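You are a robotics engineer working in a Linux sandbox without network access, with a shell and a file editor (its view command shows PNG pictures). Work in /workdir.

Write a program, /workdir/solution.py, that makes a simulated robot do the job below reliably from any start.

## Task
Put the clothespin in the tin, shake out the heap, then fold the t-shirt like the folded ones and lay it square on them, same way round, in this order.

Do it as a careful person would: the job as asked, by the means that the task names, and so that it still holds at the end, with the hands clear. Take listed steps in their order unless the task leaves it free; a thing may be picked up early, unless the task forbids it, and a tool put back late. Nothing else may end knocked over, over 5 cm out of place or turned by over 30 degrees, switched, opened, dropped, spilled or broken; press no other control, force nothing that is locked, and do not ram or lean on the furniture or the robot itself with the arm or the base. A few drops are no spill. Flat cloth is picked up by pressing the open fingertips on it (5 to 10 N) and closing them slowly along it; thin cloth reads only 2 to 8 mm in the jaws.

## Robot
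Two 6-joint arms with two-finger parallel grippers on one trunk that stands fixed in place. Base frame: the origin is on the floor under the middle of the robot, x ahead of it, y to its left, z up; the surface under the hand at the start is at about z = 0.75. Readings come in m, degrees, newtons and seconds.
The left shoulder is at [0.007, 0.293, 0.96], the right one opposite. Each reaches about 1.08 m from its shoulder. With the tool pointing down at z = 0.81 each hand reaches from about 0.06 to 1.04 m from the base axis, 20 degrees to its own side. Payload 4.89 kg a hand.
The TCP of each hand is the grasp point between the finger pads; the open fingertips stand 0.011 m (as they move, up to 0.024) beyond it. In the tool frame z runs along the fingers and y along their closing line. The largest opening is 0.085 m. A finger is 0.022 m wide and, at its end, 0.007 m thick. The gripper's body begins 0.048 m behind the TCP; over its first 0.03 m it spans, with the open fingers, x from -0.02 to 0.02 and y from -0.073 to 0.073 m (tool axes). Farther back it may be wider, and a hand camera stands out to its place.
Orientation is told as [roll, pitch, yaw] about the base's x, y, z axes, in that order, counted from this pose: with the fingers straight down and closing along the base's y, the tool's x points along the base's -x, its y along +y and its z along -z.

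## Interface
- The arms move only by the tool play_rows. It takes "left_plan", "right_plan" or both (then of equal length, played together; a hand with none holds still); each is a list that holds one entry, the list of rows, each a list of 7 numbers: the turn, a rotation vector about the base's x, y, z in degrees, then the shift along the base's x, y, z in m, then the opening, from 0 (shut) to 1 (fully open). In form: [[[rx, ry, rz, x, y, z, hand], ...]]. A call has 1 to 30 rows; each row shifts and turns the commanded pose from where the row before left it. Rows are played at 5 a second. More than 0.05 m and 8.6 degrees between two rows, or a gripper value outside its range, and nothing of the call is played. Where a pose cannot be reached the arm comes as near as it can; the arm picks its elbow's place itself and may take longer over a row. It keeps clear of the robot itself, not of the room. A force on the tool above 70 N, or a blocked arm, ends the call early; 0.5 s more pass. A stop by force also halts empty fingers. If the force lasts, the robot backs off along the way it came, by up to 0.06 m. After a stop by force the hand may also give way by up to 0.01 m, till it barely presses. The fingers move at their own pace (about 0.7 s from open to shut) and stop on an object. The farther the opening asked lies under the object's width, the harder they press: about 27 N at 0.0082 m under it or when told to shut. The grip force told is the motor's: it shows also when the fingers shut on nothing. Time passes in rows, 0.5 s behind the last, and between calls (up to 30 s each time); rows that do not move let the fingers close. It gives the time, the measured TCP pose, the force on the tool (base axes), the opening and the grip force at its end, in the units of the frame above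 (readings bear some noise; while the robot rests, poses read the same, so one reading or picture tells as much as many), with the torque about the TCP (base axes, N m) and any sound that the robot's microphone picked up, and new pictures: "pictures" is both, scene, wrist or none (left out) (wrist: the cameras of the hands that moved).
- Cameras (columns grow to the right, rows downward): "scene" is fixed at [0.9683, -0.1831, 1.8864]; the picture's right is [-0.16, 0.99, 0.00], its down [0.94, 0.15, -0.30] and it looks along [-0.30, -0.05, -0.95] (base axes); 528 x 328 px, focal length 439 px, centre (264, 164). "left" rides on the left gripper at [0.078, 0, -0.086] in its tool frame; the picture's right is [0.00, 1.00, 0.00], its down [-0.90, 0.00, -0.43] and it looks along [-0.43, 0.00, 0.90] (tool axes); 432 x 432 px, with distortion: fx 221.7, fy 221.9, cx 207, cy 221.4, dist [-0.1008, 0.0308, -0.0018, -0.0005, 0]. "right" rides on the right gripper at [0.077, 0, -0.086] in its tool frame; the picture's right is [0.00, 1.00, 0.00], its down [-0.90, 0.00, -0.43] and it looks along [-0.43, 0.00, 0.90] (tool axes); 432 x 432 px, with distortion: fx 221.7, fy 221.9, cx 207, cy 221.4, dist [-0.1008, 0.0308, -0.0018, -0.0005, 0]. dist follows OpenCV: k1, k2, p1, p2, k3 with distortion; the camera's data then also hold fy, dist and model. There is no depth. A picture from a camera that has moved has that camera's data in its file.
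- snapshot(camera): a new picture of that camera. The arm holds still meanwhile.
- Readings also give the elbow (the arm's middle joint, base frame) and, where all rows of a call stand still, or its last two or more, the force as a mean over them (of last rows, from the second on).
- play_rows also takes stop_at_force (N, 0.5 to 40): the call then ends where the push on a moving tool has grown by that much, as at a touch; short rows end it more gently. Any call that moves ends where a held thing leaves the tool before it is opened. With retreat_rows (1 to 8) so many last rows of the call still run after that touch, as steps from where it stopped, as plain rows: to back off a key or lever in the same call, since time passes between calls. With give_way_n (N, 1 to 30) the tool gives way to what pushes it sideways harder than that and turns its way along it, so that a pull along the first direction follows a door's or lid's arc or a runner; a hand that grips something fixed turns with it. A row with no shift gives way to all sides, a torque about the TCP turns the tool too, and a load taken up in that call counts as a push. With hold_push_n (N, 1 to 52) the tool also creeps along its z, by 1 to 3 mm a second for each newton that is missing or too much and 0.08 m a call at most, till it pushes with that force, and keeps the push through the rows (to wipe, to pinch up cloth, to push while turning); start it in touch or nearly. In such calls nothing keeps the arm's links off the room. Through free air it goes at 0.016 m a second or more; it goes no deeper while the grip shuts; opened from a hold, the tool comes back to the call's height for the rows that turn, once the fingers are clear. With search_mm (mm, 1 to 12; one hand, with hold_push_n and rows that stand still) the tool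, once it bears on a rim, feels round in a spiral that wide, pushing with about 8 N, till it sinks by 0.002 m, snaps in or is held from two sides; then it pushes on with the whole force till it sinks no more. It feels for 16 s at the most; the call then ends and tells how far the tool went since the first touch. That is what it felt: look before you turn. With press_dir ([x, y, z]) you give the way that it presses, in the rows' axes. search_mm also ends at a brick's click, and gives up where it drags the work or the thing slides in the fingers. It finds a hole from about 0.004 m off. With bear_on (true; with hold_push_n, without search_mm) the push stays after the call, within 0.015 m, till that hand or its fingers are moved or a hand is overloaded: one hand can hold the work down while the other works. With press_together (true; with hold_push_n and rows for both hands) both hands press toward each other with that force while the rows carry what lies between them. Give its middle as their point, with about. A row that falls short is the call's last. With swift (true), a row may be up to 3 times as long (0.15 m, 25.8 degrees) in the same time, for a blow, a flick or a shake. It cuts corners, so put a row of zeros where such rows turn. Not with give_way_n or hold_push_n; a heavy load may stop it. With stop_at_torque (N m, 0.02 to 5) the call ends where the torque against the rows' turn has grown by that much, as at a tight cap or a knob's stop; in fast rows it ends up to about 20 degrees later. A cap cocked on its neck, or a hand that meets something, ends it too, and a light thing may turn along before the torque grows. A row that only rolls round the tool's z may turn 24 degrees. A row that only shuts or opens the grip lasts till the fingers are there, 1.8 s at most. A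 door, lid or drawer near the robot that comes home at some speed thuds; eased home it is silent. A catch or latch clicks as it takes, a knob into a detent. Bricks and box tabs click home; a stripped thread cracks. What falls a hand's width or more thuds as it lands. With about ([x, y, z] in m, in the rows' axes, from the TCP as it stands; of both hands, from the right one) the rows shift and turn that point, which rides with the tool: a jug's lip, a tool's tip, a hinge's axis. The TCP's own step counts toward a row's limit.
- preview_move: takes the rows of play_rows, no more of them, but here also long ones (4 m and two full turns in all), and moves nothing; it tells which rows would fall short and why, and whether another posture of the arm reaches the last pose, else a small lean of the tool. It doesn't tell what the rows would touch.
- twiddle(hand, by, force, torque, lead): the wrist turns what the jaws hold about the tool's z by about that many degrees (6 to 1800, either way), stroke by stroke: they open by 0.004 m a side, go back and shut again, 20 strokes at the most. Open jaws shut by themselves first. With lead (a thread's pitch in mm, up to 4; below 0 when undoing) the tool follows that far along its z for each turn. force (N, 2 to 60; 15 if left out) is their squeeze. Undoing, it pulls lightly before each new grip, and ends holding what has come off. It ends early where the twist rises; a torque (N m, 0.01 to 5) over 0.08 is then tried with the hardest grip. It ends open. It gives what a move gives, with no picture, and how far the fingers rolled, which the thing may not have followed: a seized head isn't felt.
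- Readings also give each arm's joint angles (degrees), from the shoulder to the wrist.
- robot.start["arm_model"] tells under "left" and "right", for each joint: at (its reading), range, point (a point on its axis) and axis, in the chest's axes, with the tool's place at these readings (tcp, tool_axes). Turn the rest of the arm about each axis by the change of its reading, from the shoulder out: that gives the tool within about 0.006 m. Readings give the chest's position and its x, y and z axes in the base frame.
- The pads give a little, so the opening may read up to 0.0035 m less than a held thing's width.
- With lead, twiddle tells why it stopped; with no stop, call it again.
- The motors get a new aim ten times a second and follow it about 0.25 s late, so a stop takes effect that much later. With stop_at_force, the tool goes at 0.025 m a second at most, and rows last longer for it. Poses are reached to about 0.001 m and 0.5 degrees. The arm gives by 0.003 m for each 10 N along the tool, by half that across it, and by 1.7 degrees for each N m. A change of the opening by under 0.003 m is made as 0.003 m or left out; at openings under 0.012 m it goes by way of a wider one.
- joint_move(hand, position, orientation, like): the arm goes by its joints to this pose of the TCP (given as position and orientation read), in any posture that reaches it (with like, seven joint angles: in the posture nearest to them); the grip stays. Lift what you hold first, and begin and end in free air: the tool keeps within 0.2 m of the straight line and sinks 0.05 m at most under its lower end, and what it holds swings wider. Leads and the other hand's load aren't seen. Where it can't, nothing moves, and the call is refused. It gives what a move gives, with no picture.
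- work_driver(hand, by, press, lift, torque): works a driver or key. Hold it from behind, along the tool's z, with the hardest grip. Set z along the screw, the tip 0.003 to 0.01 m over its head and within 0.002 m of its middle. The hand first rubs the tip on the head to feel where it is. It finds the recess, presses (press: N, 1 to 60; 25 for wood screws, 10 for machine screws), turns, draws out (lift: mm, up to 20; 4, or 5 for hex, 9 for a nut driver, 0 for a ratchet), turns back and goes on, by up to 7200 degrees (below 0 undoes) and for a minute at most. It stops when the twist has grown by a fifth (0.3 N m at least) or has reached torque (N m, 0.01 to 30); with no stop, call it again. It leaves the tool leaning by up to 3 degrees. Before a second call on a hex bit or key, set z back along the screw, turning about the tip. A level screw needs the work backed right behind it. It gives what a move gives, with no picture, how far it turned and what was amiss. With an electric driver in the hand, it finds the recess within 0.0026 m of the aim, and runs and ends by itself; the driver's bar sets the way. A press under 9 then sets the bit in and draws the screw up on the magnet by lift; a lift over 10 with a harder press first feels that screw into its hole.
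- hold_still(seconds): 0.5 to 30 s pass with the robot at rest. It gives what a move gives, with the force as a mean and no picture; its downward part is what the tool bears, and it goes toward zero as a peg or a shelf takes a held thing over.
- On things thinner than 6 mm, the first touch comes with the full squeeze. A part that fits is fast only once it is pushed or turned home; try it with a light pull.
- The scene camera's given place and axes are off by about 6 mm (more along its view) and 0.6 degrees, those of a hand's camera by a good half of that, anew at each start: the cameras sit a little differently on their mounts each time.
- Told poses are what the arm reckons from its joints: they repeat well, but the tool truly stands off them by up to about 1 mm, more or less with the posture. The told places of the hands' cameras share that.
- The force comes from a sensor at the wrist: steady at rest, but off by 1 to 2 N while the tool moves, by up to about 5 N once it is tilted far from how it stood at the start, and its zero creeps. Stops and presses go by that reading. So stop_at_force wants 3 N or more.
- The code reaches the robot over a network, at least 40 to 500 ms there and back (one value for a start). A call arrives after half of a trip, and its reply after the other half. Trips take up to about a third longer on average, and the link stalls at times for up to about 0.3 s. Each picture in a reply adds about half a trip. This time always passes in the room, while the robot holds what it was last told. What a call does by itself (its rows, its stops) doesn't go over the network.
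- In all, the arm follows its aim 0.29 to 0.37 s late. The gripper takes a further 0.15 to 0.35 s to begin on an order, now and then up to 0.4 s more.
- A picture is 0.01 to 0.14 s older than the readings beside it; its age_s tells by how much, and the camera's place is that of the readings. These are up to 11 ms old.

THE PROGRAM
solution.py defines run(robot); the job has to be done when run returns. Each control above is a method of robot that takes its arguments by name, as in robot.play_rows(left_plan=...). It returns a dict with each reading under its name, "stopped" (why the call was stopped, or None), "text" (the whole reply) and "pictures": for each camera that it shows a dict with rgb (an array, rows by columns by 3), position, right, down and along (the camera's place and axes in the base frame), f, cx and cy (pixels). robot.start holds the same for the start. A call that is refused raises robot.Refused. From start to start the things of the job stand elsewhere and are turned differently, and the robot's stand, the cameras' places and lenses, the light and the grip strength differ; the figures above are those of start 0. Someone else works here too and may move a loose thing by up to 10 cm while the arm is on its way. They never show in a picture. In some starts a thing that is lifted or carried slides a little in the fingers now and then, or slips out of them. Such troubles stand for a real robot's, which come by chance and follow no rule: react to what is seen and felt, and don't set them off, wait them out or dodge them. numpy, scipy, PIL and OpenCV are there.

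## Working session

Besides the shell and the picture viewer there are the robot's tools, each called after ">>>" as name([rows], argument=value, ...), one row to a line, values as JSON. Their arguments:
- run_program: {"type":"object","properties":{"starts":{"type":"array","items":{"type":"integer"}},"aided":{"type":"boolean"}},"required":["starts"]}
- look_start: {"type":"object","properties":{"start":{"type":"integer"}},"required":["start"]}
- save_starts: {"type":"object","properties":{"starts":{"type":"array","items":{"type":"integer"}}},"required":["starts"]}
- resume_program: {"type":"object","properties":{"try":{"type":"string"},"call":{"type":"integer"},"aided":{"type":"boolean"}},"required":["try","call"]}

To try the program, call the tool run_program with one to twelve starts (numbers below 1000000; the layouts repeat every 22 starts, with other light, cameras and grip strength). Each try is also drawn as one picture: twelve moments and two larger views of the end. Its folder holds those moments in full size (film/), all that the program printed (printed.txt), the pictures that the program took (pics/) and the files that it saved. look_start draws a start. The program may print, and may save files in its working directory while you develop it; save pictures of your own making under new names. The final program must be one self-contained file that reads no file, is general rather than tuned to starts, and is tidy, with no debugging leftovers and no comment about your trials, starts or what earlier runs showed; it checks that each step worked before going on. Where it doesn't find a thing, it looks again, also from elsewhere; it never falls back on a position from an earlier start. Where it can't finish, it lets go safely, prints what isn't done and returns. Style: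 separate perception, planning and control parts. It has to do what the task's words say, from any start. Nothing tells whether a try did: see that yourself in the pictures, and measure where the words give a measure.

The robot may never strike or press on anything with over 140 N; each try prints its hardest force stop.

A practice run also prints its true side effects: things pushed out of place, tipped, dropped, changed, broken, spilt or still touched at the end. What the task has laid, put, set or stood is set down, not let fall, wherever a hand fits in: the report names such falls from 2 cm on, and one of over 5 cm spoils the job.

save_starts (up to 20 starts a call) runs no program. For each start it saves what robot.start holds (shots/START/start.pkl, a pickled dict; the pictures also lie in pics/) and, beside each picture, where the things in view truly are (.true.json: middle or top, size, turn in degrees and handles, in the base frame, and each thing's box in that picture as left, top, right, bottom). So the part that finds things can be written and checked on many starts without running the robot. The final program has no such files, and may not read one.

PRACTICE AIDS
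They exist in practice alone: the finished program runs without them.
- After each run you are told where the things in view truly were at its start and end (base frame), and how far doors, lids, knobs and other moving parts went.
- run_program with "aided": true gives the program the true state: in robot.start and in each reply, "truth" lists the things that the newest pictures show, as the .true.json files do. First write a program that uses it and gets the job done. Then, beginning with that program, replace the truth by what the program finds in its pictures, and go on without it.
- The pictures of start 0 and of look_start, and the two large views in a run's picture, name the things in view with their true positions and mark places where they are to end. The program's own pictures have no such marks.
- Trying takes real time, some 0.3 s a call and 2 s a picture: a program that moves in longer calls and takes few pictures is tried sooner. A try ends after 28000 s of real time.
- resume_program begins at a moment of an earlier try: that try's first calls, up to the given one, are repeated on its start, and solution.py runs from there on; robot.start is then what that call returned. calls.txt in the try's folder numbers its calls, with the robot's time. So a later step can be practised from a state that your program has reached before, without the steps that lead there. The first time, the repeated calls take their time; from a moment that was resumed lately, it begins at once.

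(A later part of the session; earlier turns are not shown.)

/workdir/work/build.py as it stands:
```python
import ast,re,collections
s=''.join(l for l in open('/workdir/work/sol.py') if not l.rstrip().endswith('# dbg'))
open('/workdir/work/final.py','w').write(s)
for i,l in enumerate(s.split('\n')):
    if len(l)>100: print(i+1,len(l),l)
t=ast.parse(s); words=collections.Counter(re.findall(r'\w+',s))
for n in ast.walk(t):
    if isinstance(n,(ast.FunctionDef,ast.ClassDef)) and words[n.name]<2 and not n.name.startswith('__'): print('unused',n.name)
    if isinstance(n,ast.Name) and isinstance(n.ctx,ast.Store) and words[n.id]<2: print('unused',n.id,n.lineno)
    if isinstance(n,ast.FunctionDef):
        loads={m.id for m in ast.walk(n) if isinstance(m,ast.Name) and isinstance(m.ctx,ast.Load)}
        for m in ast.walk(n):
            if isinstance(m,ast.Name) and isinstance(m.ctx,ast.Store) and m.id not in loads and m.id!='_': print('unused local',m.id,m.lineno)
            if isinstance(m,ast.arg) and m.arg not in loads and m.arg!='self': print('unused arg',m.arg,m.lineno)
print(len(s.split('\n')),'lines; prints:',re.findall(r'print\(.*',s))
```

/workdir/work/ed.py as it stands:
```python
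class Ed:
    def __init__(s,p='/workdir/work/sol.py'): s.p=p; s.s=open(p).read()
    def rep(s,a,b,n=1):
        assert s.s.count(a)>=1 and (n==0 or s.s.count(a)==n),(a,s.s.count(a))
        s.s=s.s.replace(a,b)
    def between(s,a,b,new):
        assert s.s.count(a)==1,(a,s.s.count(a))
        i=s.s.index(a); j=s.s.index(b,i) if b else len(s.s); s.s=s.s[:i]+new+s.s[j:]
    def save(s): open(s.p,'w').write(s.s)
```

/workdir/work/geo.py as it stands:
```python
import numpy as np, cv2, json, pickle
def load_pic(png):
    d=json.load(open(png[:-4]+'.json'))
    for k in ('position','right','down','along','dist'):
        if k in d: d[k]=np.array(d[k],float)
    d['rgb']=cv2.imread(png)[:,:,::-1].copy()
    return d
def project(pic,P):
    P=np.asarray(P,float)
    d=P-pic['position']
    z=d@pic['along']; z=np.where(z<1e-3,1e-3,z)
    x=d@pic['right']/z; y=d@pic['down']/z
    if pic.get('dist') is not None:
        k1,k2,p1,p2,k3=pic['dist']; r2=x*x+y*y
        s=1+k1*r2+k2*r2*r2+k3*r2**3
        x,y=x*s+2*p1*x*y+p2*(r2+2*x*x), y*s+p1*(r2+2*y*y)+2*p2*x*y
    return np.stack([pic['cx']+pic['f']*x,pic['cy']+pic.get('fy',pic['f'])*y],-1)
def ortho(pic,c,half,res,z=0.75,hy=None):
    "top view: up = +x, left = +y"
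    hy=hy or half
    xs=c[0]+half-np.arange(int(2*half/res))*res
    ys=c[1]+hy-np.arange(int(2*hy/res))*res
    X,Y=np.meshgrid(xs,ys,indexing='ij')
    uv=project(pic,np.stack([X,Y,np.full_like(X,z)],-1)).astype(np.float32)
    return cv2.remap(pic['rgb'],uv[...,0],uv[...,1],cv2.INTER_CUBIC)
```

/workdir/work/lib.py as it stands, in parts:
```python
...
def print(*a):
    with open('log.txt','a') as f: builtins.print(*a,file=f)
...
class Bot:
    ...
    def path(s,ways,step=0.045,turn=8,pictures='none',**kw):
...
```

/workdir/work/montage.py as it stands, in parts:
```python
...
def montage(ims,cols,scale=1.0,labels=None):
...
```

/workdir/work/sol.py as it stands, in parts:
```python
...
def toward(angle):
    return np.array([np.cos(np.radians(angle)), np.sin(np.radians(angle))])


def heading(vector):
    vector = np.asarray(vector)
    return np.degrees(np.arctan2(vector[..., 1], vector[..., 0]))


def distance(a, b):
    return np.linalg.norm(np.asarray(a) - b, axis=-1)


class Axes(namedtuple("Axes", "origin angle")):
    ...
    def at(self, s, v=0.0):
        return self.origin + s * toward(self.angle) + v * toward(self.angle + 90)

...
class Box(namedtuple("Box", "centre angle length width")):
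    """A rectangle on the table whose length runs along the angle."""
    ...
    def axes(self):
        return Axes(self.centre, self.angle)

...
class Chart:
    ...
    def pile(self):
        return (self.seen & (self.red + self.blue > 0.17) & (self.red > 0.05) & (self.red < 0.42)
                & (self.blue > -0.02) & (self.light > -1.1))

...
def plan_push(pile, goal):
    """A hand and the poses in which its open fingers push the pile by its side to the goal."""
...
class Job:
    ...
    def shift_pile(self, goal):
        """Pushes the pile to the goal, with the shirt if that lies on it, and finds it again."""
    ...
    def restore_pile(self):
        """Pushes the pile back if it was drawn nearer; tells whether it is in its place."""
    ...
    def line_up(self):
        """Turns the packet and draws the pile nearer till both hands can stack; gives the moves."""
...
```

View /workdir/work/o.png

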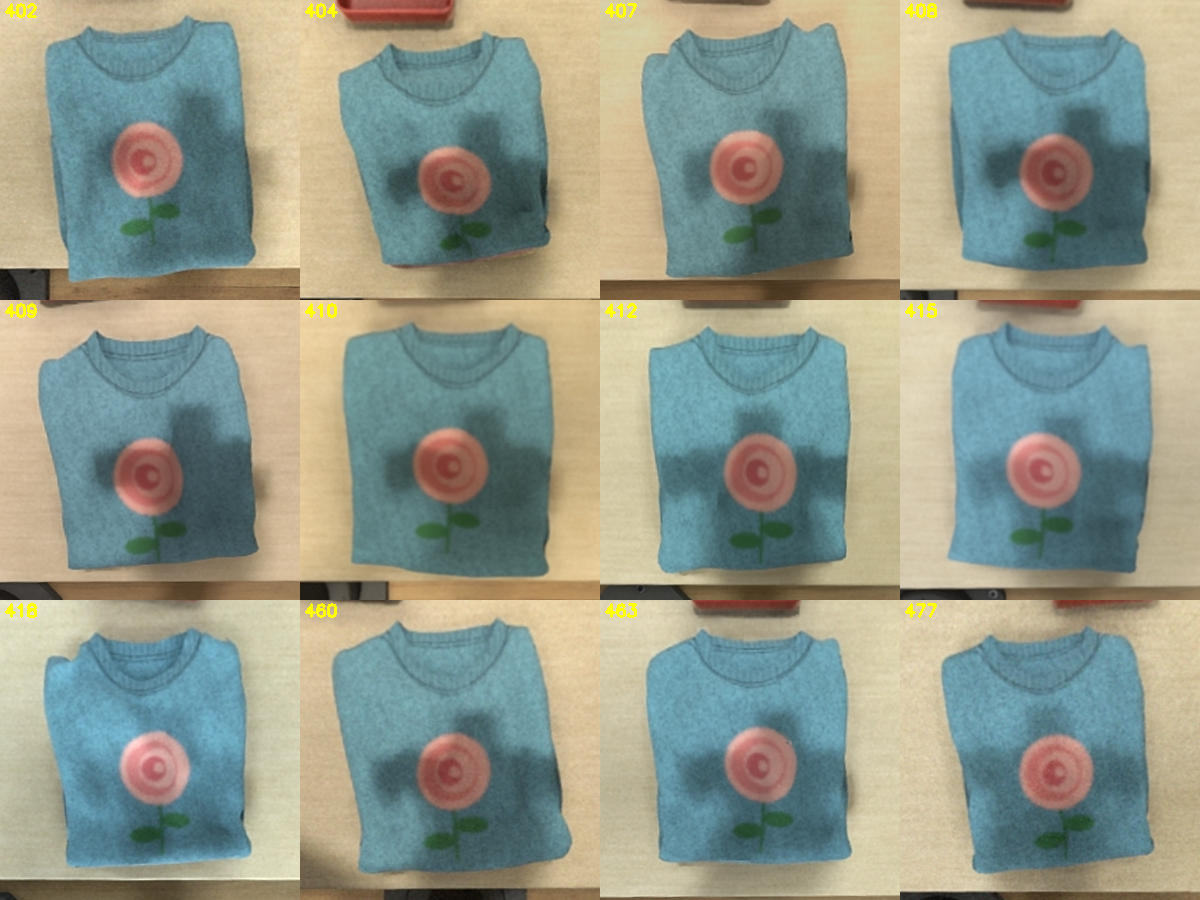

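```bash
cd /workdir; ls runs/083_start402; cat > work/multi.py <<'E'
"multi.py RUN starts...: one row of top views for each start"
import sys,glob,os; sys.path.insert(0,'/workdir/work')
from geo import *; from montage import montage
S=int(os.environ.get('S',120)); N=int(os.environ.get('N',12)); H=0.33
ims=[];lab=[]
for st in sys.argv[2:]:
    d=glob.glob('/workdir/runs/%s_start%s'%(sys.argv[1],st))[0]; last=None; k=0
    for f in sorted(glob.glob(d+'/pics/*.png')):
        n=int(os.path.basename(f)[:3])
        if 'scene' in f or n==0: continue
        p=load_pic(f)
        if p['position'][2]<1.05: continue
        c=p['position'][:2]
        if last is not None and n-last[0]<=3 and np.linalg.norm(c-last[1])<0.12: ims.pop(); lab.pop()
        last=(n,c)
        im=ortho(p,c,H,2*H/S/2,0.755)[:,:,::-1].copy(); im=np.clip(im*(215/np.percentile(im,95)),0,255).astype(np.uint8)
        ims.append(cv2.resize(im,(S,S),interpolation=cv2.INTER_AREA)); lab.append('%s %d'%(st,n))
    while len(ims)%N: ims.append(np.zeros((S,S,3),np.uint8)); lab.append('')
cv2.imwrite('/workdir/work/o.png',montage(ims,N,1,lab))
E
S=125 N=12 python3 work/multi.py 083 402 410 463
```

```text
calls.txt
film
film.png
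pics
printed.txt
solution.py
```

View /workdir/work/o.png

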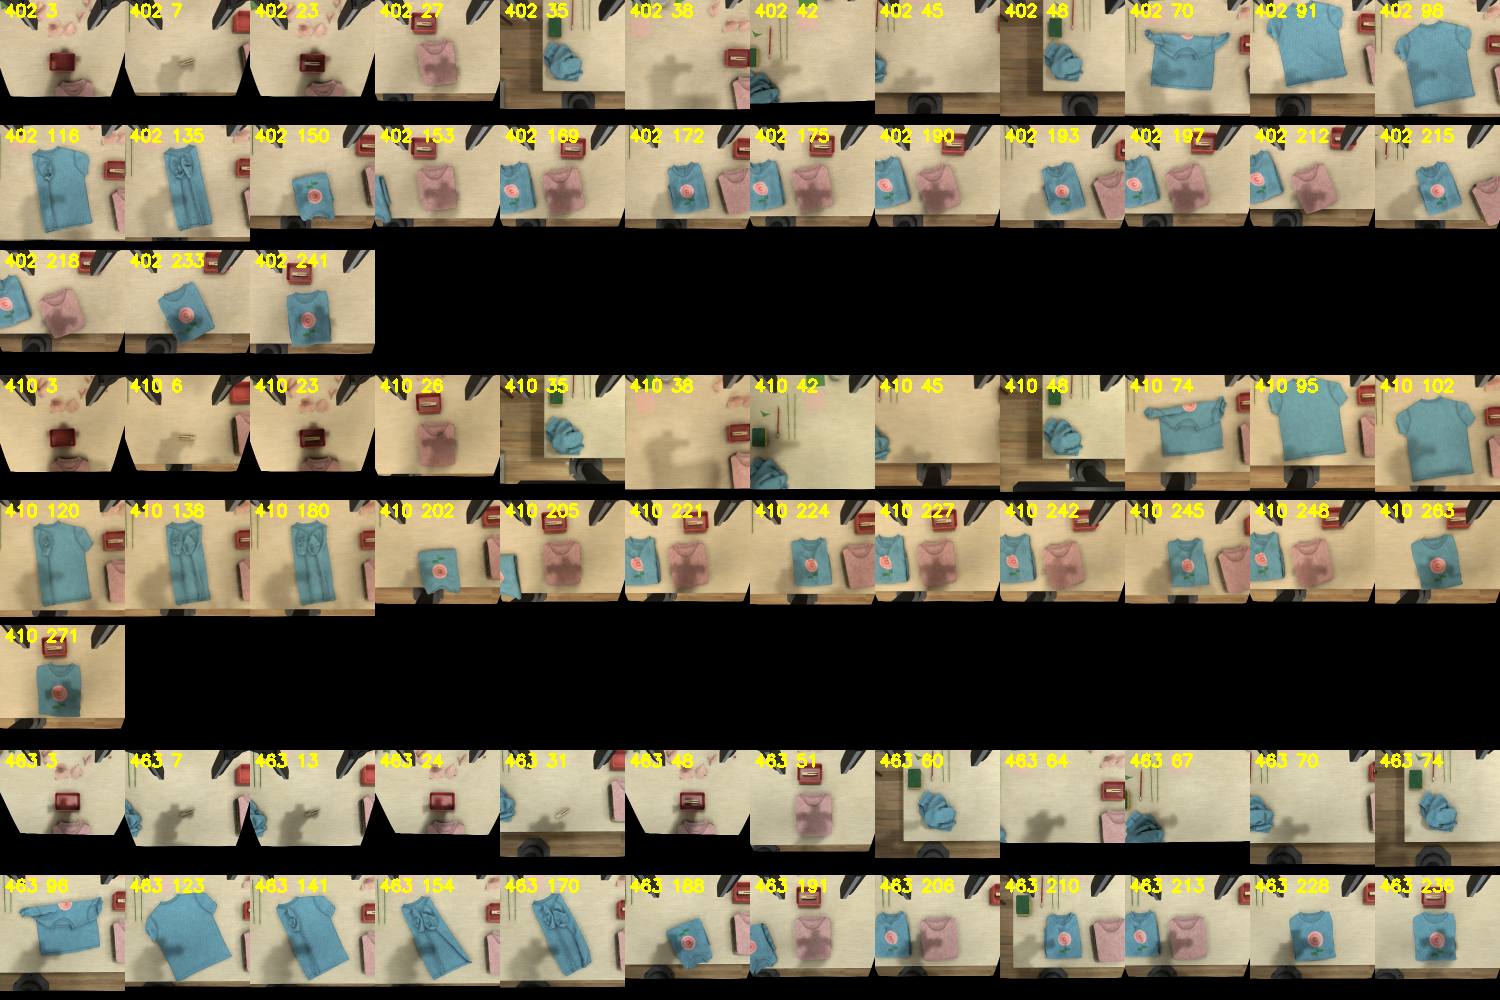

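```bash
cd /workdir; cat > work/e7.py <<'E'
import sys; sys.path.insert(0,'/workdir/work')
from ed import Ed
e=Ed()
e.between('    def restore_pile(self):','    def line_up(self):','''    def restore_pile(self):
        """Pushes the pile back if it was drawn nearer; tells whether it is in its place."""
        home = self.pile_home

        def away():
            return home and distance(self.pile.centre, home.centre) > 0.028

        if away():    # the soft pile lags behind the fingers, so they aim a little beyond
            lag = 0.015 * toward(heading(home.centre - self.pile.centre))
            self.shift_pile(home._replace(centre=home.centre + lag))
        return not away()

''')
e.save()
E
python3 work/e7.py; python3 work/build.py; cat > work/pt.py <<'E'
import sys; sys.path.insert(0,'/workdir/work')
from sol import *
for c in [(0.66,-0.756),(0.696,-0.597),(0.742,-0.48),(0.557,-0.611),(0.454,-0.475),(0.5,-0.55),(0.601,-0.563),(0.76,-0.75),(0.45,-0.75)]:
    out=[]
    for a in (-5,8):
      for sh in (0.08,0.2,0.36):
        home=Box(np.array(c),a,0.229,0.19); pile=Box(home.axes.at(0,sh),a+10,0.229,0.19)
        r=[]
        for lag in (0,0.015):
            try: r.append(plan_push(pile,home._replace(centre=home.centre+lag*toward(heading(home.centre-pile.centre))))[0][0])
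            except Trouble: r.append('X')
        out.append(''.join(r))
    print(c,out)
E
python3 work/pt.py; cp work/final.py work/final_4.py; cp work/sol.py work/sol_v17.py; cp work/final.py solution.py; diff work/final_3.py solution.py; awk 'length>100' solution.py; python3 -c "import solution"; grep -n "dbg\|open(" solution.py
```

```text
unused run
1745 lines; prints: ['print(view, points):', 'print(view, points) is not None', 'print(view, points), False', 'print(f"Not done: {name} ({trouble}).")', 'print(f"Not done: {shirt}.")']
(0.66, -0.756) ['rr', 'rr', 'rr', 'rr', 'rr', 'rr']
(0.696, -0.597) ['rr', 'rr', 'rr', 'rr', 'rr', 'rr']
(0.742, -0.48) ['rr', 'rr', 'rr', 'rr', 'rr', 'rr']
(0.557, -0.611) ['rr', 'rr', 'rr', 'rr', 'rr', 'rr']
(0.454, -0.475) ['rr', 'rr', 'rr', 'rr', 'rr', 'rr']
(0.5, -0.55) ['rr', 'rr', 'rr', 'rr', 'rr', 'rr']
(0.601, -0.563) ['rr', 'rr', 'rr', 'rr', 'rr', 'rr']
(0.76, -0.75) ['rr', 'rr', 'rr', 'rr', 'rr', 'rr']
(0.45, -0.75) ['rr', 'rr', 'rr', 'rr', 'rr', 'rr']
1665a1666,1667
>         home = self.pile_home
> 
1667c1669
<             return self.pile_home and distance(self.pile.centre, self.pile_home.centre) > 0.028
---
>             return home and distance(self.pile.centre, home.centre) > 0.028
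1669,1670c1671,1673
<         if away():
<             self.shift_pile(self.pile_home)
---
>         if away():    # the soft pile lags behind the fingers, so they aim a little beyond
>             lag = 0.015 * toward(heading(home.centre - self.pile.centre))
>             self.shift_pile(home._replace(centre=home.centre + lag))
```

>>> run_program(starts=[420,421,422,423,424,425,427,428,432,435,436,439])

```text
start 420: the program ran to its end; ended at 239 s after 158 calls; force stops 0; side effects: none; picture: runs/084_start420/film.png
truly, at the start (base frame, m): clothespin middle [0.665, -0.111, 0.758], turned -148.0 degrees; peg tin top [0.868, -0.422, 0.754], turned -77.0 degrees; blue t-shirt middle [0.642, 0.311, 0.782], its own corners (two of the hem, then the upper outer ends) [[0.645, 0.232, 0.751], [0.638, 0.304, 0.751], [0.741, 0.358, 0.751], [0.564, 0.258, 0.751]], the middle of its top edge [0.666, 0.394, 0.755], 20% lying open; folded t-shirt middle [0.653, -0.455, 0.781], turned -87.0 degrees; folded t-shirt middle [0.655, -0.461, 0.76], turned -89.0 degrees; tin middle [0.868, -0.422, 0.767], turned -77.0 degrees
truly, at the end (base frame, m): clothespin middle [0.862, -0.416, 0.762], turned -76.0 degrees; peg tin top [0.868, -0.422, 0.754], turned -77.0 degrees; blue t-shirt middle [0.647, -0.457, 0.804], its own corners (two of the hem, then the upper outer ends) [[0.694, -0.416, 0.801], [0.683, -0.492, 0.797], [0.688, -0.492, 0.801], [0.706, -0.445, 0.793]], the middle of its top edge [0.773, -0.453, 0.782], 32% lying open; folded t-shirt middle [0.655, -0.461, 0.76], turned -89.0 degrees; sponge middle [0.82, 0.35, 0.766]

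start 421: the program ran to its end; ended at 874 s after 535 calls; force stops 0; side effects: none; picture: runs/084_start421/film.png
truly, at the start (base frame, m): clothespin middle [0.339, -0.027, 0.758], turned -178.0 degrees; peg tin top [0.568, -0.342, 0.754], turned -79.0 degrees; blue t-shirt middle [0.319, 0.332, 0.782], its own corners (two of the hem, then the upper outer ends) [[0.346, 0.258, 0.751], [0.318, 0.325, 0.751], [0.4, 0.408, 0.751], [0.261, 0.258, 0.751]], the middle of its top edge [0.317, 0.419, 0.755], 21% lying open; sponge middle [0.52, 0.45, 0.766]; pencil middle [0.6, 0.36, 0.754], turned -2.0 degrees; paper square middle [0.72, 0.16, 0.751], its own corners [[0.667, 0.206, 0.75], [0.674, 0.107, 0.751], [0.773, 0.114, 0.75], [0.766, 0.213, 0.751]], 100% lying open; paper offcut middle [0.651, 0.433, 0.75], its own corners [[0.631, 0.441, 0.75], [0.647, 0.403, 0.75], [0.65, 0.402, 0.75], [0.67, 0.458, 0.75]], 100% lying open; rose stem middle [0.63, 0.305, 0.752], turned 2.0 degrees; rose stem middle [0.63, 0.27, 0.752], turned 0.0 degrees; paper calyx middle [0.86, -0.04, 0.766], its own corners [[0.838, -0.019, 0.75], [0.834, -0.054, 0.75], [0.865, -0.069, 0.75], [0.873, -0.013, 0.75]], 100% lying open; glue dish middle [0.86, 0.045, 0.768], turned -90.0 degrees; wide three-petal cone middle [0.732, -0.303, 0.768], its own corners [[0.697, -0.27, 0.766], [0.705, -0.343, 0.759], [0.723, -0.343, 0.78], [0.758, -0.297, 0.753]], 49% lying open; tin middle [0.568, -0.342, 0.767], turned -79.0 degrees; flattened three-petal cone middle [0.809, -0.214, 0.762], its own corners [[0.801, -0.192, 0.751], [0.774, -0.242, 0.75], [0.86, -0.258, 0.755], [0.805, -0.192, 0.753]], 62% lying open; paper square middle [0.845, 0.16, 0.75], its own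 corners [[0.792, 0.206, 0.75], [0.799, 0.107, 0.75], [0.898, 0.114, 0.75], [0.891, 0.213, 0.75]], 100% lying open; paper offcut middle [0.756, 0.412, 0.75], its own corners [[0.727, 0.401, 0.75], [0.729, 0.398, 0.75], [0.77, 0.396, 0.75], [0.773, 0.439, 0.75]], 100% lying open
truly, at the end (base frame, m): clothespin middle [0.566, -0.349, 0.762], turned 101.0 degrees; peg tin top [0.568, -0.342, 0.754], turned -79.0 degrees; blue t-shirt middle [0.336, -0.386, 0.808], its own corners (two of the hem, then the upper outer ends) [[0.411, -0.319, 0.793], [0.425, -0.445, 0.8], [0.351, -0.394, 0.811], [0.283, -0.352, 0.814]], the middle of its top edge [0.452, -0.364, 0.793], 29% lying open; sponge middle [0.52, 0.45, 0.766]; tin middle [0.568, -0.342, 0.767], turned -79.0 degrees; pencil middle [0.6, 0.36, 0.754], turned -2.0 degrees; folded t-shirt middle [0.348, -0.38, 0.781], turned -78.0 degrees; rose stem middle [0.63, 0.305, 0.752], turned 2.0 degrees; folded t-shirt middle [0.35, -0.373, 0.76], turned -80.0 degrees; rose stem middle [0.63, 0.27, 0.752], turned 0.0 degrees; narrow three-petal cone middle [0.729, -0.386, 0.777], its own corners [[0.703, -0.357, 0.752], [0.717, -0.424, 0.752], [0.754, -0.414, 0.752], [0.76, -0.359, 0.751]], 67% lying open; wide three-petal cone middle [0.732, -0.303, 0.768], its own corners [[0.697, -0.27, 0.766], [0.705, -0.343, 0.759], [0.723, -0.343, 0.78], [0.758, -0.297, 0.753]], 49% lying open; wide two-petal cone middle [0.796, -0.436, 0.761], its own corners [[0.766, -0.428, 0.773], [0.786, -0.463, 0.751], [0.797, -0.47, 0.765], [0.814, -0.421, 0.754]], 47% lying open; paper offcut middle [0.808, 0.366, 0.75], its own corners [[0.783, 0.385, 0.75], [0.817, 0.335, 0.75], [0.82, 0.337, 0.75], [0.825, 0.378, 0.75]], 100% lying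 open; paper square middle [0.705, 0.148, 0.751], its own corners [[0.667, 0.208, 0.75], [0.645, 0.11, 0.751], [0.743, 0.089, 0.75], [0.764, 0.186, 0.751]], 100% lying open
truly, parts that move: hot glue stick slides from 0 (shut) to 70 (open) mm: 0 at the start, 0 to 0 on the way, 0 at the end; glue gun trigger slides from 0 (shut) to 12 (open) mm: -0 at the start, -0 to -0 on the way, -0 at the end; glue gun switch slides from 0 (shut) to 9 (open) mm: 0 at the start, 0 to 0 on the way, 0 at the end

start 422: the program ran to its end; ended at 273 s after 167 calls; force stops 0; side effects: none; picture: runs/084_start422/film.png
truly, at the start (base frame, m): clothespin middle [0.363, 0.117, 0.758], turned 118.0 degrees; peg tin top [0.554, -0.137, 0.754], turned -88.0 degrees; blue t-shirt middle [0.297, 0.602, 0.782], its own corners (two of the hem, then the upper outer ends) [[0.306, 0.524, 0.751], [0.293, 0.595, 0.751], [0.392, 0.657, 0.751], [0.223, 0.543, 0.751]], the middle of its top edge [0.315, 0.687, 0.755], 21% lying open; sponge middle [0.52, 0.65, 0.766]; tin middle [0.554, -0.137, 0.767], turned -88.0 degrees; wide three-petal cone middle [0.732, -0.104, 0.768], its own corners [[0.697, -0.07, 0.766], [0.705, -0.143, 0.759], [0.723, -0.143, 0.78], [0.758, -0.098, 0.753]], 49% lying open; pencil middle [0.6, 0.56, 0.754], turned -2.0 degrees; rose stem middle [0.63, 0.47, 0.752], turned 0.0 degrees; rose stem middle [0.63, 0.505, 0.752], turned 2.0 degrees; flattened three-petal cone middle [0.809, -0.014, 0.762], its own corners [[0.801, 0.007, 0.751], [0.774, -0.042, 0.75], [0.86, -0.058, 0.755], [0.805, 0.008, 0.753]], 62% lying open; narrow three-petal cone middle [0.729, -0.186, 0.777], its own corners [[0.703, -0.157, 0.752], [0.717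, -0.224, 0.752], [0.754, -0.214, 0.752], [0.76, -0.159, 0.751]], 67% lying open; paper calyx middle [0.86, 0.16, 0.766], its own corners [[0.838, 0.181, 0.75], [0.834, 0.146, 0.75], [0.865, 0.13, 0.75], [0.873, 0.187, 0.75]], 100% lying open; paper offcut middle [0.651, 0.633, 0.75], its own corners [[0.631, 0.64, 0.75], [0.647, 0.603, 0.75], [0.65, 0.602, 0.75], [0.67, 0.658, 0.75]], 100% lying open; paper square middle [0.72, 0.36, 0.751], its own corners [[0.667, 0.406, 0.75], [0.674, 0.307, 0.751], [0.773, 0.313, 0.75], [0.766, 0.413, 0.751]], 100% lying open; glue dish middle [0.86, 0.245, 0.768], turned -90.0 degrees; folded t-shirt middle [0.349, -0.218, 0.781], turned -94.0 degrees
truly, at the end (base frame, m): clothespin middle [0.554, -0.135, 0.762], turned 90.0 degrees; peg tin top [0.554, -0.137, 0.754], turned -88.0 degrees; blue t-shirt middle [0.347, -0.215, 0.804], its own corners (two of the hem, then the upper outer ends) [[0.404, -0.189, 0.799], [0.4, -0.265, 0.8], [0.415, -0.212, 0.797], [0.372, -0.201, 0.801]], the middle of its top edge [0.473, -0.223, 0.781], 32% lying open; glue nozzle middle [0.78, -0.545, 0.919], turned to 120.0 degrees (shut 0.0, open 120.0); glue bottle collar middle [0.78, -0.545, 0.9], turned -128.0 degrees; rose stem middle [0.63, 0.47, 0.752], turned 0.0 degrees; rose stem middle [0.63, 0.505, 0.752], turned 2.0 degrees; pencil middle [0.6, 0.56, 0.754], turned -2.0 degrees; paper square middle [0.72, 0.36, 0.751], its own corners [[0.667, 0.406, 0.75], [0.674, 0.307, 0.751], [0.773, 0.313, 0.75], [0.766, 0.413, 0.751]], 100% lying open; folded t-shirt middle [0.349, -0.218, 0.781], turned -94.0 degrees; glue bottle middle [0.78, -0.545, 0.827], turned -128.0 degrees; sponge middle [0.52, 0.65, 0.766]; folded t-shirt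 middle [0.347, -0.231, 0.76], turned -97.0 degrees; tin middle [0.554, -0.137, 0.767], turned -88.0 degrees; paper offcut middle [0.651, 0.633, 0.75], its own corners [[0.631, 0.64, 0.75], [0.647, 0.603, 0.75], [0.65, 0.602, 0.75], [0.67, 0.658, 0.75]], 100% lying open; narrow three-petal cone middle [0.729, -0.186, 0.777], its own corners [[0.703, -0.157, 0.752], [0.717, -0.224, 0.752], [0.754, -0.214, 0.752], [0.76, -0.159, 0.751]], 67% lying open
truly, parts that move: glue nozzle turns from 0 (shut) to 120 (open) degrees: 120 at the start, 120 to 120 on the way, 120 at the end

start 423: the program ran to its end; ended at 291 s after 161 calls; force stops 0; side effects: none; picture: runs/084_start423/film.png
truly, at the start (base frame, m): clothespin middle [0.476, 0.046, 0.758], turned 74.0 degrees; peg tin top [0.71, -0.3, 0.754], turned -90.0 degrees; blue t-shirt middle [0.459, 0.399, 0.782], its own corners (two of the hem, then the upper outer ends) [[0.465, 0.32, 0.751], [0.455, 0.392, 0.751], [0.556, 0.45, 0.751], [0.383, 0.342, 0.751]], the middle of its top edge [0.48, 0.483, 0.755], 21% lying open; sponge middle [0.67, 0.5, 0.766]; pencil middle [0.75, 0.41, 0.754], turned -2.0 degrees; paper offcut middle [0.801, 0.483, 0.75], its own corners [[0.781, 0.49, 0.75], [0.797, 0.453, 0.75], [0.8, 0.452, 0.75], [0.82, 0.508, 0.75]], 100% lying open; rose stem middle [0.78, 0.355, 0.752], turned 2.0 degrees; rose stem middle [0.78, 0.32, 0.752], turned 0.0 degrees; paper offcut middle [0.907, 0.462, 0.75], its own corners [[0.877, 0.451, 0.75], [0.879, 0.448, 0.75], [0.92, 0.446, 0.75], [0.923, 0.489, 0.75]], 100% lying open; paper offcut middle [0.958, 0.416, 0.75], its own corners [[0.933, 0.434, 0.75], [0.967, 0.385, 0.75], [0.97, 0.387, 0.75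], [0.975, 0.428, 0.75]], 100% lying open; folded t-shirt middle [0.513, -0.322, 0.781], turned -88.0 degrees
truly, at the end (base frame, m): clothespin middle [0.707, -0.301, 0.762], turned 90.0 degrees; peg tin top [0.71, -0.3, 0.754], turned -90.0 degrees; blue t-shirt middle [0.501, -0.322, 0.804], its own corners (two of the hem, then the upper outer ends) [[0.545, -0.281, 0.798], [0.538, -0.365, 0.801], [0.545, -0.344, 0.799], [0.534, -0.281, 0.811]], the middle of its top edge [0.631, -0.32, 0.782], 33% lying open; sponge middle [0.67, 0.5, 0.766]; tin middle [0.71, -0.3, 0.767], turned -90.0 degrees; rose stem middle [0.78, 0.32, 0.752], turned 0.0 degrees

start 424: the program ran to its end; ended at 309 s after 175 calls; force stops 0; side effects: none; picture: runs/084_start424/film.png
truly, at the start (base frame, m): clothespin middle [0.55, -0.242, 0.758], turned 107.0 degrees; peg tin top [0.755, -0.545, 0.754], turned -92.0 degrees; blue t-shirt middle [0.537, 0.209, 0.782], its own corners (two of the hem, then the upper outer ends) [[0.546, 0.13, 0.751], [0.534, 0.202, 0.751], [0.634, 0.263, 0.751], [0.463, 0.15, 0.751]], the middle of its top edge [0.556, 0.293, 0.755], 21% lying open; sponge middle [0.72, 0.25, 0.766]; pencil middle [0.8, 0.16, 0.754], turned -2.0 degrees; folded t-shirt middle [0.557, -0.611, 0.781], turned -83.0 degrees; rose stem middle [0.83, 0.105, 0.752], turned 2.0 degrees; rose stem middle [0.83, 0.07, 0.752], turned 0.0 degrees; folded t-shirt middle [0.559, -0.615, 0.76], turned -86.0 degrees; tin middle [0.755, -0.545, 0.767], turned -92.0 degrees; paper offcut middle [0.851, 0.233, 0.75], its own corners [[0.831, 0.241, 0.75], [0.847, 0.203, 0.75], [0.85, 0.202, 0.75], [0.87, 0.258, 0.75]], 100% lying open
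truly, at the end (base frame, m): clothespin middle [0.758, -0.543, 0.762], turned 90.0 degrees; peg tin top [0.755, -0.545, 0.754], turned -92.0 degrees; blue t-shirt middle [0.545, -0.614, 0.805], its own corners (two of the hem, then the upper outer ends) [[0.597, -0.554, 0.804], [0.614, -0.646, 0.796], [0.573, -0.664, 0.799], [0.55, -0.559, 0.801]], the middle of its top edge [0.669, -0.593, 0.791], 31% lying open; folded t-shirt middle [0.555, -0.611, 0.781], turned -82.0 degrees; folded t-shirt middle [0.558, -0.608, 0.76], turned -84.0 degrees; sponge middle [0.72, 0.25, 0.766]; tin middle [0.755, -0.545, 0.767], turned -92.0 degrees
truly, parts that move: glue gun trigger slides from 0 (shut) to 12 (open) mm: -0 at the start, -0 to -0 on the way, -0 at the end

start 425: the program ran to its end; ended at 223 s after 174 calls; force stops 0; side effects: none; picture: runs/084_start425/film.png
truly, at the start (base frame, m): clothespin middle [0.558, -0.155, 0.758], turned -164.0 degrees; peg tin top [0.765, -0.46, 0.754], turned -96.0 degrees; blue t-shirt middle [0.519, 0.247, 0.782], its own corners (two of the hem, then the upper outer ends) [[0.545, 0.172, 0.751], [0.518, 0.24, 0.751], [0.601, 0.321, 0.751], [0.46, 0.174, 0.751]], the middle of its top edge [0.519, 0.334, 0.755], 21% lying open; folded t-shirt middle [0.561, -0.478, 0.781], turned -86.0 degrees; folded t-shirt middle [0.563, -0.484, 0.76], turned -89.0 degrees; sponge middle [0.72, 0.35, 0.766]; tin middle [0.765, -0.46, 0.767], turned -96.0 degrees; pencil middle [0.8, 0.26, 0.754], turned -2.0 degrees; rose stem middle [0.83, 0.17, 0.752], turned 0.0 degrees; rose stem middle [0.83, 0.205, 0.752], turned 2.0 degrees
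truly, at the end (base frame, m): clothespin middle [0.765, -0.457, 0.762], turned -96.0 degrees; peg tin top [0.765, -0.46, 0.754], turned -96.0 degrees; blue t-shirt middle [0.557, -0.478, 0.806], its own corners (two of the hem, then the upper outer ends) [[0.61, -0.442, 0.798], [0.605, -0.523, 0.803], [0.573, -0.526, 0.81], [0.604, -0.474, 0.794]], the middle of its top edge [0.68, -0.46, 0.786], 31% lying open; folded t-shirt middle [0.561, -0.478, 0.781], turned -86.0 degrees; folded t-shirt middle [0.563, -0.484, 0.76], turned -89.0 degrees; sponge middle [0.72, 0.35, 0.766]; tin middle [0.765, -0.46, 0.767], turned -96.0 degrees; pencil middle [0.8, 0.26, 0.754], turned -2.0 degrees

start 427: the program ran to its end; ended at 265 s after 173 calls; force stops 0; side effects: none; picture: runs/084_start427/film.png
truly, at the start (base frame, m): clothespin middle [0.488, 0.305, 0.758], turned 102.0 degrees; peg tin top [0.711, 0.053, 0.754], turned -91.0 degrees; blue t-shirt middle [0.479, 0.763, 0.782], its own corners (two of the hem, then the upper outer ends) [[0.478, 0.683, 0.751], [0.475, 0.756, 0.751], [0.581, 0.805, 0.751], [0.399, 0.713, 0.751]], the middle of its top edge [0.507, 0.845, 0.755], 20% lying open; folded t-shirt middle [0.506, -0.065, 0.781], turned -85.0 degrees; folded t-shirt middle [0.508, -0.071, 0.76], turned -87.0 degrees
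truly, at the end (base frame, m): clothespin middle [0.708, 0.047, 0.762], turned 90.0 degrees; peg tin top [0.711, 0.053, 0.754], turned -91.0 degrees; blue t-shirt middle [0.507, -0.06, 0.805], its own corners (two of the hem, then the upper outer ends) [[0.555, -0.038, 0.798], [0.539, -0.101, 0.803], [0.55, -0.086, 0.793], [0.554, 0.013, 0.793]], the middle of its top edge [0.628, -0.068, 0.77], 31% lying open; folded t-shirt middle [0.506, -0.065, 0.781], turned -85.0 degrees; folded t-shirt middle [0.508, -0.071, 0.76], turned -87.0 degrees

start 428: the program ran to its end; ended at 237 s after 172 calls; force stops 0; side effects: none; picture: runs/084_start428/film.png
truly, at the start (base frame, m): clothespin middle [0.725, -0.177, 0.758], turned 77.0 degrees; peg tin top [0.908, -0.502, 0.754], turned -90.0 degrees; blue t-shirt middle [0.669, 0.162, 0.782], its own corners (two of the hem, then the upper outer ends) [[0.691, 0.085, 0.751], [0.667, 0.154, 0.751], [0.755, 0.231, 0.751], [0.606, 0.092, 0.751]], the middle of its top edge [0.674, 0.248, 0.755], 21% lying open; folded t-shirt middle [0.691, -0.535, 0.781], turned -89.0 degrees; folded t-shirt middle [0.69, -0.544, 0.76], turned -92.0 degrees
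truly, at the end (base frame, m): clothespin middle [0.911, -0.505, 0.762], turned 90.0 degrees; peg tin top [0.908, -0.502, 0.754], turned -90.0 degrees; blue t-shirt middle [0.68, -0.543, 0.806], its own corners (two of the hem, then the upper outer ends) [[0.756, -0.514, 0.796], [0.737, -0.572, 0.807], [0.692, -0.591, 0.812], [0.706, -0.503, 0.804]], the middle of its top edge [0.784, -0.554, 0.793], 28% lying open; folded t-shirt middle [0.685, -0.539, 0.781], turned -91.0 degrees; folded t-shirt middle [0.685, -0.542, 0.76], turned -91.0 degrees

start 432: the program ran to its end; ended at 269 s after 184 calls; force stops 0; side effects: none; picture: runs/084_start432/film.png
truly, at the start (base frame, m): clothespin middle [0.43, -0.148, 0.758], turned -93.0 degrees; peg tin top [0.658, -0.435, 0.754], turned -87.0 degrees; blue t-shirt middle [0.4, 0.307, 0.782], its own corners (two of the hem, then the upper outer ends) [[0.41, 0.229, 0.751], [0.396, 0.3, 0.751], [0.494, 0.364, 0.751], [0.327, 0.247, 0.751]], the middle of its top edge [0.416, 0.392, 0.755], 21% lying open; tin middle [0.658, -0.435, 0.767], turned -87.0 degrees; pencil middle [0.7, 0.26, 0.754], turned -2.0 degrees; folded t-shirt middle [0.454, -0.475, 0.781], turned -87.0 degrees; sponge middle [0.62, 0.35, 0.766]; rose stem middle [0.73, 0.205, 0.752], turned 2.0 degrees; paper offcut middle [0.751, 0.333, 0.75], its own corners [[0.731, 0.34, 0.75], [0.747, 0.303, 0.75], [0.75, 0.302, 0.75], [0.77, 0.358, 0.75]], 100% lying open; rose stem middle [0.73, 0.17, 0.752], turned 0.0 degrees; folded t-shirt middle [0.455, -0.482, 0.76], turned -90.0 degrees; wide three-petal cone middle [0.832, -0.404, 0.768], its own corners [[0.797, -0.37, 0.766], [0.804, -0.443, 0.759], [0.823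, -0.443, 0.78], [0.858, -0.398, 0.753]], 49% lying open; paper offcut middle [0.856, 0.312, 0.75], its own corners [[0.827, 0.301, 0.75], [0.829, 0.298, 0.75], [0.87, 0.296, 0.75], [0.873, 0.339, 0.75]], 100% lying open; glue gun switch middle [1.02, 0.35, 0.903], slid to 0.0 (shut 0.0, open 0.009); narrow three-petal cone middle [0.829, -0.486, 0.777], its own corners [[0.803, -0.457, 0.752], [0.817, -0.524, 0.752], [0.854, -0.514, 0.752], [0.859, -0.459, 0.751]], 67% lying open; paper offcut middle [0.908, 0.266, 0.75], its own corners [[0.883, 0.284, 0.75], [0.917, 0.235, 0.75], [0.92, 0.237, 0.75], [0.925, 0.278, 0.75]], 100% lying open
truly, at the end (base frame, m): clothespin middle [0.661, -0.441, 0.762], turned -87.0 degrees; peg tin top [0.658, -0.435, 0.754], turned -87.0 degrees; blue t-shirt middle [0.442, -0.482, 0.805], its own corners (two of the hem, then the upper outer ends) [[0.504, -0.453, 0.796], [0.495, -0.504, 0.798], [0.472, -0.538, 0.803], [0.481, -0.469, 0.805]], the middle of its top edge [0.568, -0.486, 0.788], 28% lying open; folded t-shirt middle [0.448, -0.479, 0.781], turned -89.0 degrees; sponge middle [0.62, 0.35, 0.766]; folded t-shirt middle [0.449, -0.483, 0.76], turned -90.0 degrees; tin middle [0.658, -0.435, 0.767], turned -87.0 degrees; pencil middle [0.7, 0.26, 0.754], turned -2.0 degrees; paper offcut middle [0.751, 0.333, 0.75], its own corners [[0.731, 0.34, 0.75], [0.747, 0.303, 0.75], [0.75, 0.302, 0.75], [0.77, 0.358, 0.75]], 100% lying open; wide three-petal cone middle [0.832, -0.404, 0.768], its own corners [[0.797, -0.37, 0.766], [0.804, -0.443, 0.759], [0.823, -0.443, 0.78], [0.858, -0.398, 0.753]], 49% lying open; rose stem middle [0.73, 0.205, 0.752], turned 2.0 degrees; narrow three-petal cone middle [0.829, -0.486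, 0.777], its own corners [[0.803, -0.457, 0.752], [0.817, -0.524, 0.752], [0.854, -0.514, 0.752], [0.859, -0.459, 0.751]], 67% lying open; rose stem middle [0.73, 0.17, 0.752], turned 0.0 degrees
truly, parts that move: glue gun switch slides from 0 (shut) to 9 (open) mm: 0 at the start, 0 to 0 on the way, 0 at the end; hot glue stick slides from 0 (shut) to 70 (open) mm: 0 at the start, 0 to 0 on the way, 0 at the end; glue gun trigger slides from 0 (shut) to 12 (open) mm: -0 at the start, -0 to -0 on the way, -0 at the end

start 435: the program ran to its end; ended at 243 s after 158 calls; force stops 0; side effects: none; picture: runs/084_start435/film.png
truly, at the start (base frame, m): clothespin middle [0.586, -0.092, 0.758], turned -92.0 degrees; peg tin top [0.815, -0.361, 0.754], turned -95.0 degrees; blue t-shirt middle [0.546, 0.352, 0.782], its own corners (two of the hem, then the upper outer ends) [[0.547, 0.273, 0.751], [0.542, 0.346, 0.751], [0.647, 0.397, 0.751], [0.467, 0.301, 0.751]], the middle of its top edge [0.572, 0.435, 0.755], 21% lying open; sponge middle [0.77, 0.4, 0.766]; pencil middle [0.85, 0.31, 0.754], turned -2.0 degrees; folded t-shirt middle [0.601, -0.438, 0.781], turned -88.0 degrees; paper offcut middle [0.901, 0.383, 0.75], its own corners [[0.881, 0.39, 0.75], [0.897, 0.353, 0.75], [0.9, 0.352, 0.75], [0.92, 0.408, 0.75]], 100% lying open; folded t-shirt middle [0.6, -0.446, 0.76], turned -91.0 degrees
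truly, at the end (base frame, m): clothespin middle [0.817, -0.359, 0.762], turned -96.0 degrees; peg tin top [0.815, -0.361, 0.754], turned -95.0 degrees; blue t-shirt middle [0.597, -0.436, 0.806], its own corners (two of the hem, then the upper outer ends) [[0.676, -0.413, 0.806], [0.658, -0.464, 0.798], [0.61, -0.5, 0.805], [0.655, -0.457, 0.807]], the middle of its top edge [0.716, -0.431, 0.791], 29% lying open; folded t-shirt middle [0.601, -0.438, 0.781], turned -88.0 degrees; folded t-shirt middle [0.6, -0.446, 0.76], turned -91.0 degrees; sponge middle [0.77, 0.4, 0.766]; tin middle [0.815, -0.361, 0.767], turned -95.0 degrees

start 436: the program ran to its end; ended at 229 s after 158 calls; force stops 0; side effects: none; picture: runs/084_start436/film.png
truly, at the start (base frame, m): clothespin middle [0.64, -0.034, 0.758], turned 44.0 degrees; peg tin top [0.857, -0.342, 0.754], turned -92.0 degrees; blue t-shirt middle [0.603, 0.37, 0.782], its own corners (two of the hem, then the upper outer ends) [[0.618, 0.292, 0.751], [0.601, 0.362, 0.751], [0.695, 0.432, 0.751], [0.534, 0.305, 0.751]], the middle of its top edge [0.615, 0.456, 0.755], 20% lying open; folded t-shirt middle [0.65, -0.32, 0.781], turned -94.0 degrees; folded t-shirt middle [0.648, -0.332, 0.76], turned -97.0 degrees; sponge middle [0.82, 0.45, 0.766]; pencil middle [0.9, 0.36, 0.754], turned -2.0 degrees; tin middle [0.857, -0.342, 0.767], turned -92.0 degrees; rose stem middle [0.93, 0.305, 0.752], turned 2.0 degrees; rose stem middle [0.93, 0.27, 0.752], turned 0.0 degrees; paper offcut middle [0.951, 0.433, 0.75], its own corners [[0.931, 0.44, 0.75], [0.947, 0.403, 0.75], [0.95, 0.402, 0.75], [0.97, 0.458, 0.75]], 100% lying open
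truly, at the end (base frame, m): clothespin middle [0.852, -0.342, 0.762], turned 90.0 degrees; peg tin top [0.857, -0.342, 0.754], turned -92.0 degrees; blue t-shirt middle [0.638, -0.323, 0.804], its own corners (two of the hem, then the upper outer ends) [[0.685, -0.296, 0.803], [0.682, -0.372, 0.798], [0.697, -0.373, 0.792], [0.689, -0.335, 0.797]], the middle of its top edge [0.76, -0.339, 0.792], 32% lying open; folded t-shirt middle [0.65, -0.32, 0.781], turned -94.0 degrees; folded t-shirt middle [0.648, -0.332, 0.76], turned -97.0 degrees; sponge middle [0.82, 0.45, 0.766]
truly, parts that move: glue gun trigger slides from 0 (shut) to 12 (open) mm: -0 at the start, -0 to -0 on the way, -0 at the end

start 439: the program ran to its end; ended at 230 s after 158 calls; force stops 0; side effects: none; picture: runs/084_start439/film.png
truly, at the start (base frame, m): clothespin middle [0.554, -0.205, 0.758], turned -13.0 degrees; peg tin top [0.769, -0.456, 0.754], turned -91.0 degrees; blue t-shirt middle [0.518, 0.18, 0.782], its own corners (two of the hem, then the upper outer ends) [[0.533, 0.102, 0.751], [0.516, 0.173, 0.751], [0.61, 0.241, 0.751], [0.449, 0.116, 0.751]], the middle of its top edge [0.531, 0.266, 0.755], 21% lying open; sponge middle [0.72, 0.3, 0.766]; pencil middle [0.8, 0.21, 0.754], turned -2.0 degrees; rose stem middle [0.83, 0.155, 0.752], turned 2.0 degrees; rose stem middle [0.83, 0.12, 0.752], turned 0.0 degrees; paper offcut middle [0.851, 0.283, 0.75], its own corners [[0.831, 0.29, 0.75], [0.847, 0.253, 0.75], [0.85, 0.252, 0.75], [0.87, 0.308, 0.75]], 100% lying open; folded t-shirt middle [0.553, -0.428, 0.781], turned -86.0 degrees; folded t-shirt middle [0.555, -0.435, 0.76], turned -89.0 degrees; tin middle [0.769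, -0.456, 0.767], turned -91.0 degrees
truly, at the end (base frame, m): clothespin middle [0.767, -0.457, 0.762], turned -90.0 degrees; peg tin top [0.769, -0.456, 0.754], turned -91.0 degrees; blue t-shirt middle [0.544, -0.432, 0.806], its own corners (two of the hem, then the upper outer ends) [[0.597, -0.402, 0.799], [0.613, -0.455, 0.799], [0.584, -0.429, 0.798], [0.563, -0.386, 0.8]], the middle of its top edge [0.67, -0.425, 0.791], 29% lying open; folded t-shirt middle [0.553, -0.428, 0.781], turned -86.0 degrees; folded t-shirt middle [0.555, -0.435, 0.76], turned -89.0 degrees; sponge middle [0.72, 0.3, 0.766]; tin middle [0.769, -0.456, 0.767], turned -91.0 degrees
truly, parts that move: glue gun trigger slides from 0 (shut) to 12 (open) mm: -0 at the start, -0 to -0 on the way, -0 at the end
```

```bash
cd /workdir; cat runs/084_*/printed.txt; python3 work/judge.py 084; cp work/o.png work/o1.png; S=125 N=12 python3 work/multi.py 084 421
```

```text
084_start420 158 calls | 0.232 x 0.197 fill 0.980 out 0.005 turn 0.3 misfit 0.004 pile 0.229 x 0.192  
084_start421 535 calls | 0.210 x 0.204 fill 0.958 out 0.005 turn 1.5 misfit 0.013 pile 0.227 x 0.191 | 0.211 x 0.206 fill 0.950 out 0.004 turn -2.5  
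084_start422 167 calls | 0.225 x 0.199 fill 0.973 out 0.007 turn -0.9 misfit 0.011 pile 0.229 x 0.191  
084_start423 161 calls | 0.244 x 0.195 fill 0.984 out 0.004 turn -2.8 misfit 0.012 pile 0.234 x 0.196  
084_start424 175 calls | 0.229 x 0.194 fill 0.970 out 0.004 turn 0.4 misfit 0.004 pile 0.231 x 0.193 | 0.231 x 0.192 fill 0.982 out 0.004 turn -4.1  
084_start425 174 calls | 0.227 x 0.190 fill 0.966 out 0.005 turn 3.2 misfit 0.014 pile 0.228 x 0.190  
084_start427 173 calls | 0.223 x 0.183 fill 0.965 out 0.004 turn -0.3 misfit 0.009 pile 0.223 x 0.187  
084_start428 172 calls | 0.215 x 0.177 fill 0.993 out 0.004 turn -1.6 misfit 0.012 pile 0.226 x 0.189 | 0.214 x 0.177 fill 0.991 out 0.004 turn -7.5  
084_start432 184 calls | 0.226 x 0.174 fill 0.981 out 0.006 turn 1.6 misfit 0.013 pile 0.227 x 0.190 | 0.229 x 0.172 fill 0.992 out 0.007 turn -5.4  
084_start435 158 calls | 0.212 x 0.175 fill 0.991 out 0.004 turn 1.2 misfit 0.014 pile 0.222 x 0.185  
084_start436 158 calls | 0.235 x 0.191 fill 0.992 out 0.006 turn -0.2 misfit 0.005 pile 0.229 x 0.192  
084_start439 158 calls | 0.230 x 0.174 fill 0.985 out 0.007 turn 1.3 misfit 0.013 pile 0.226 x 0.189  
```

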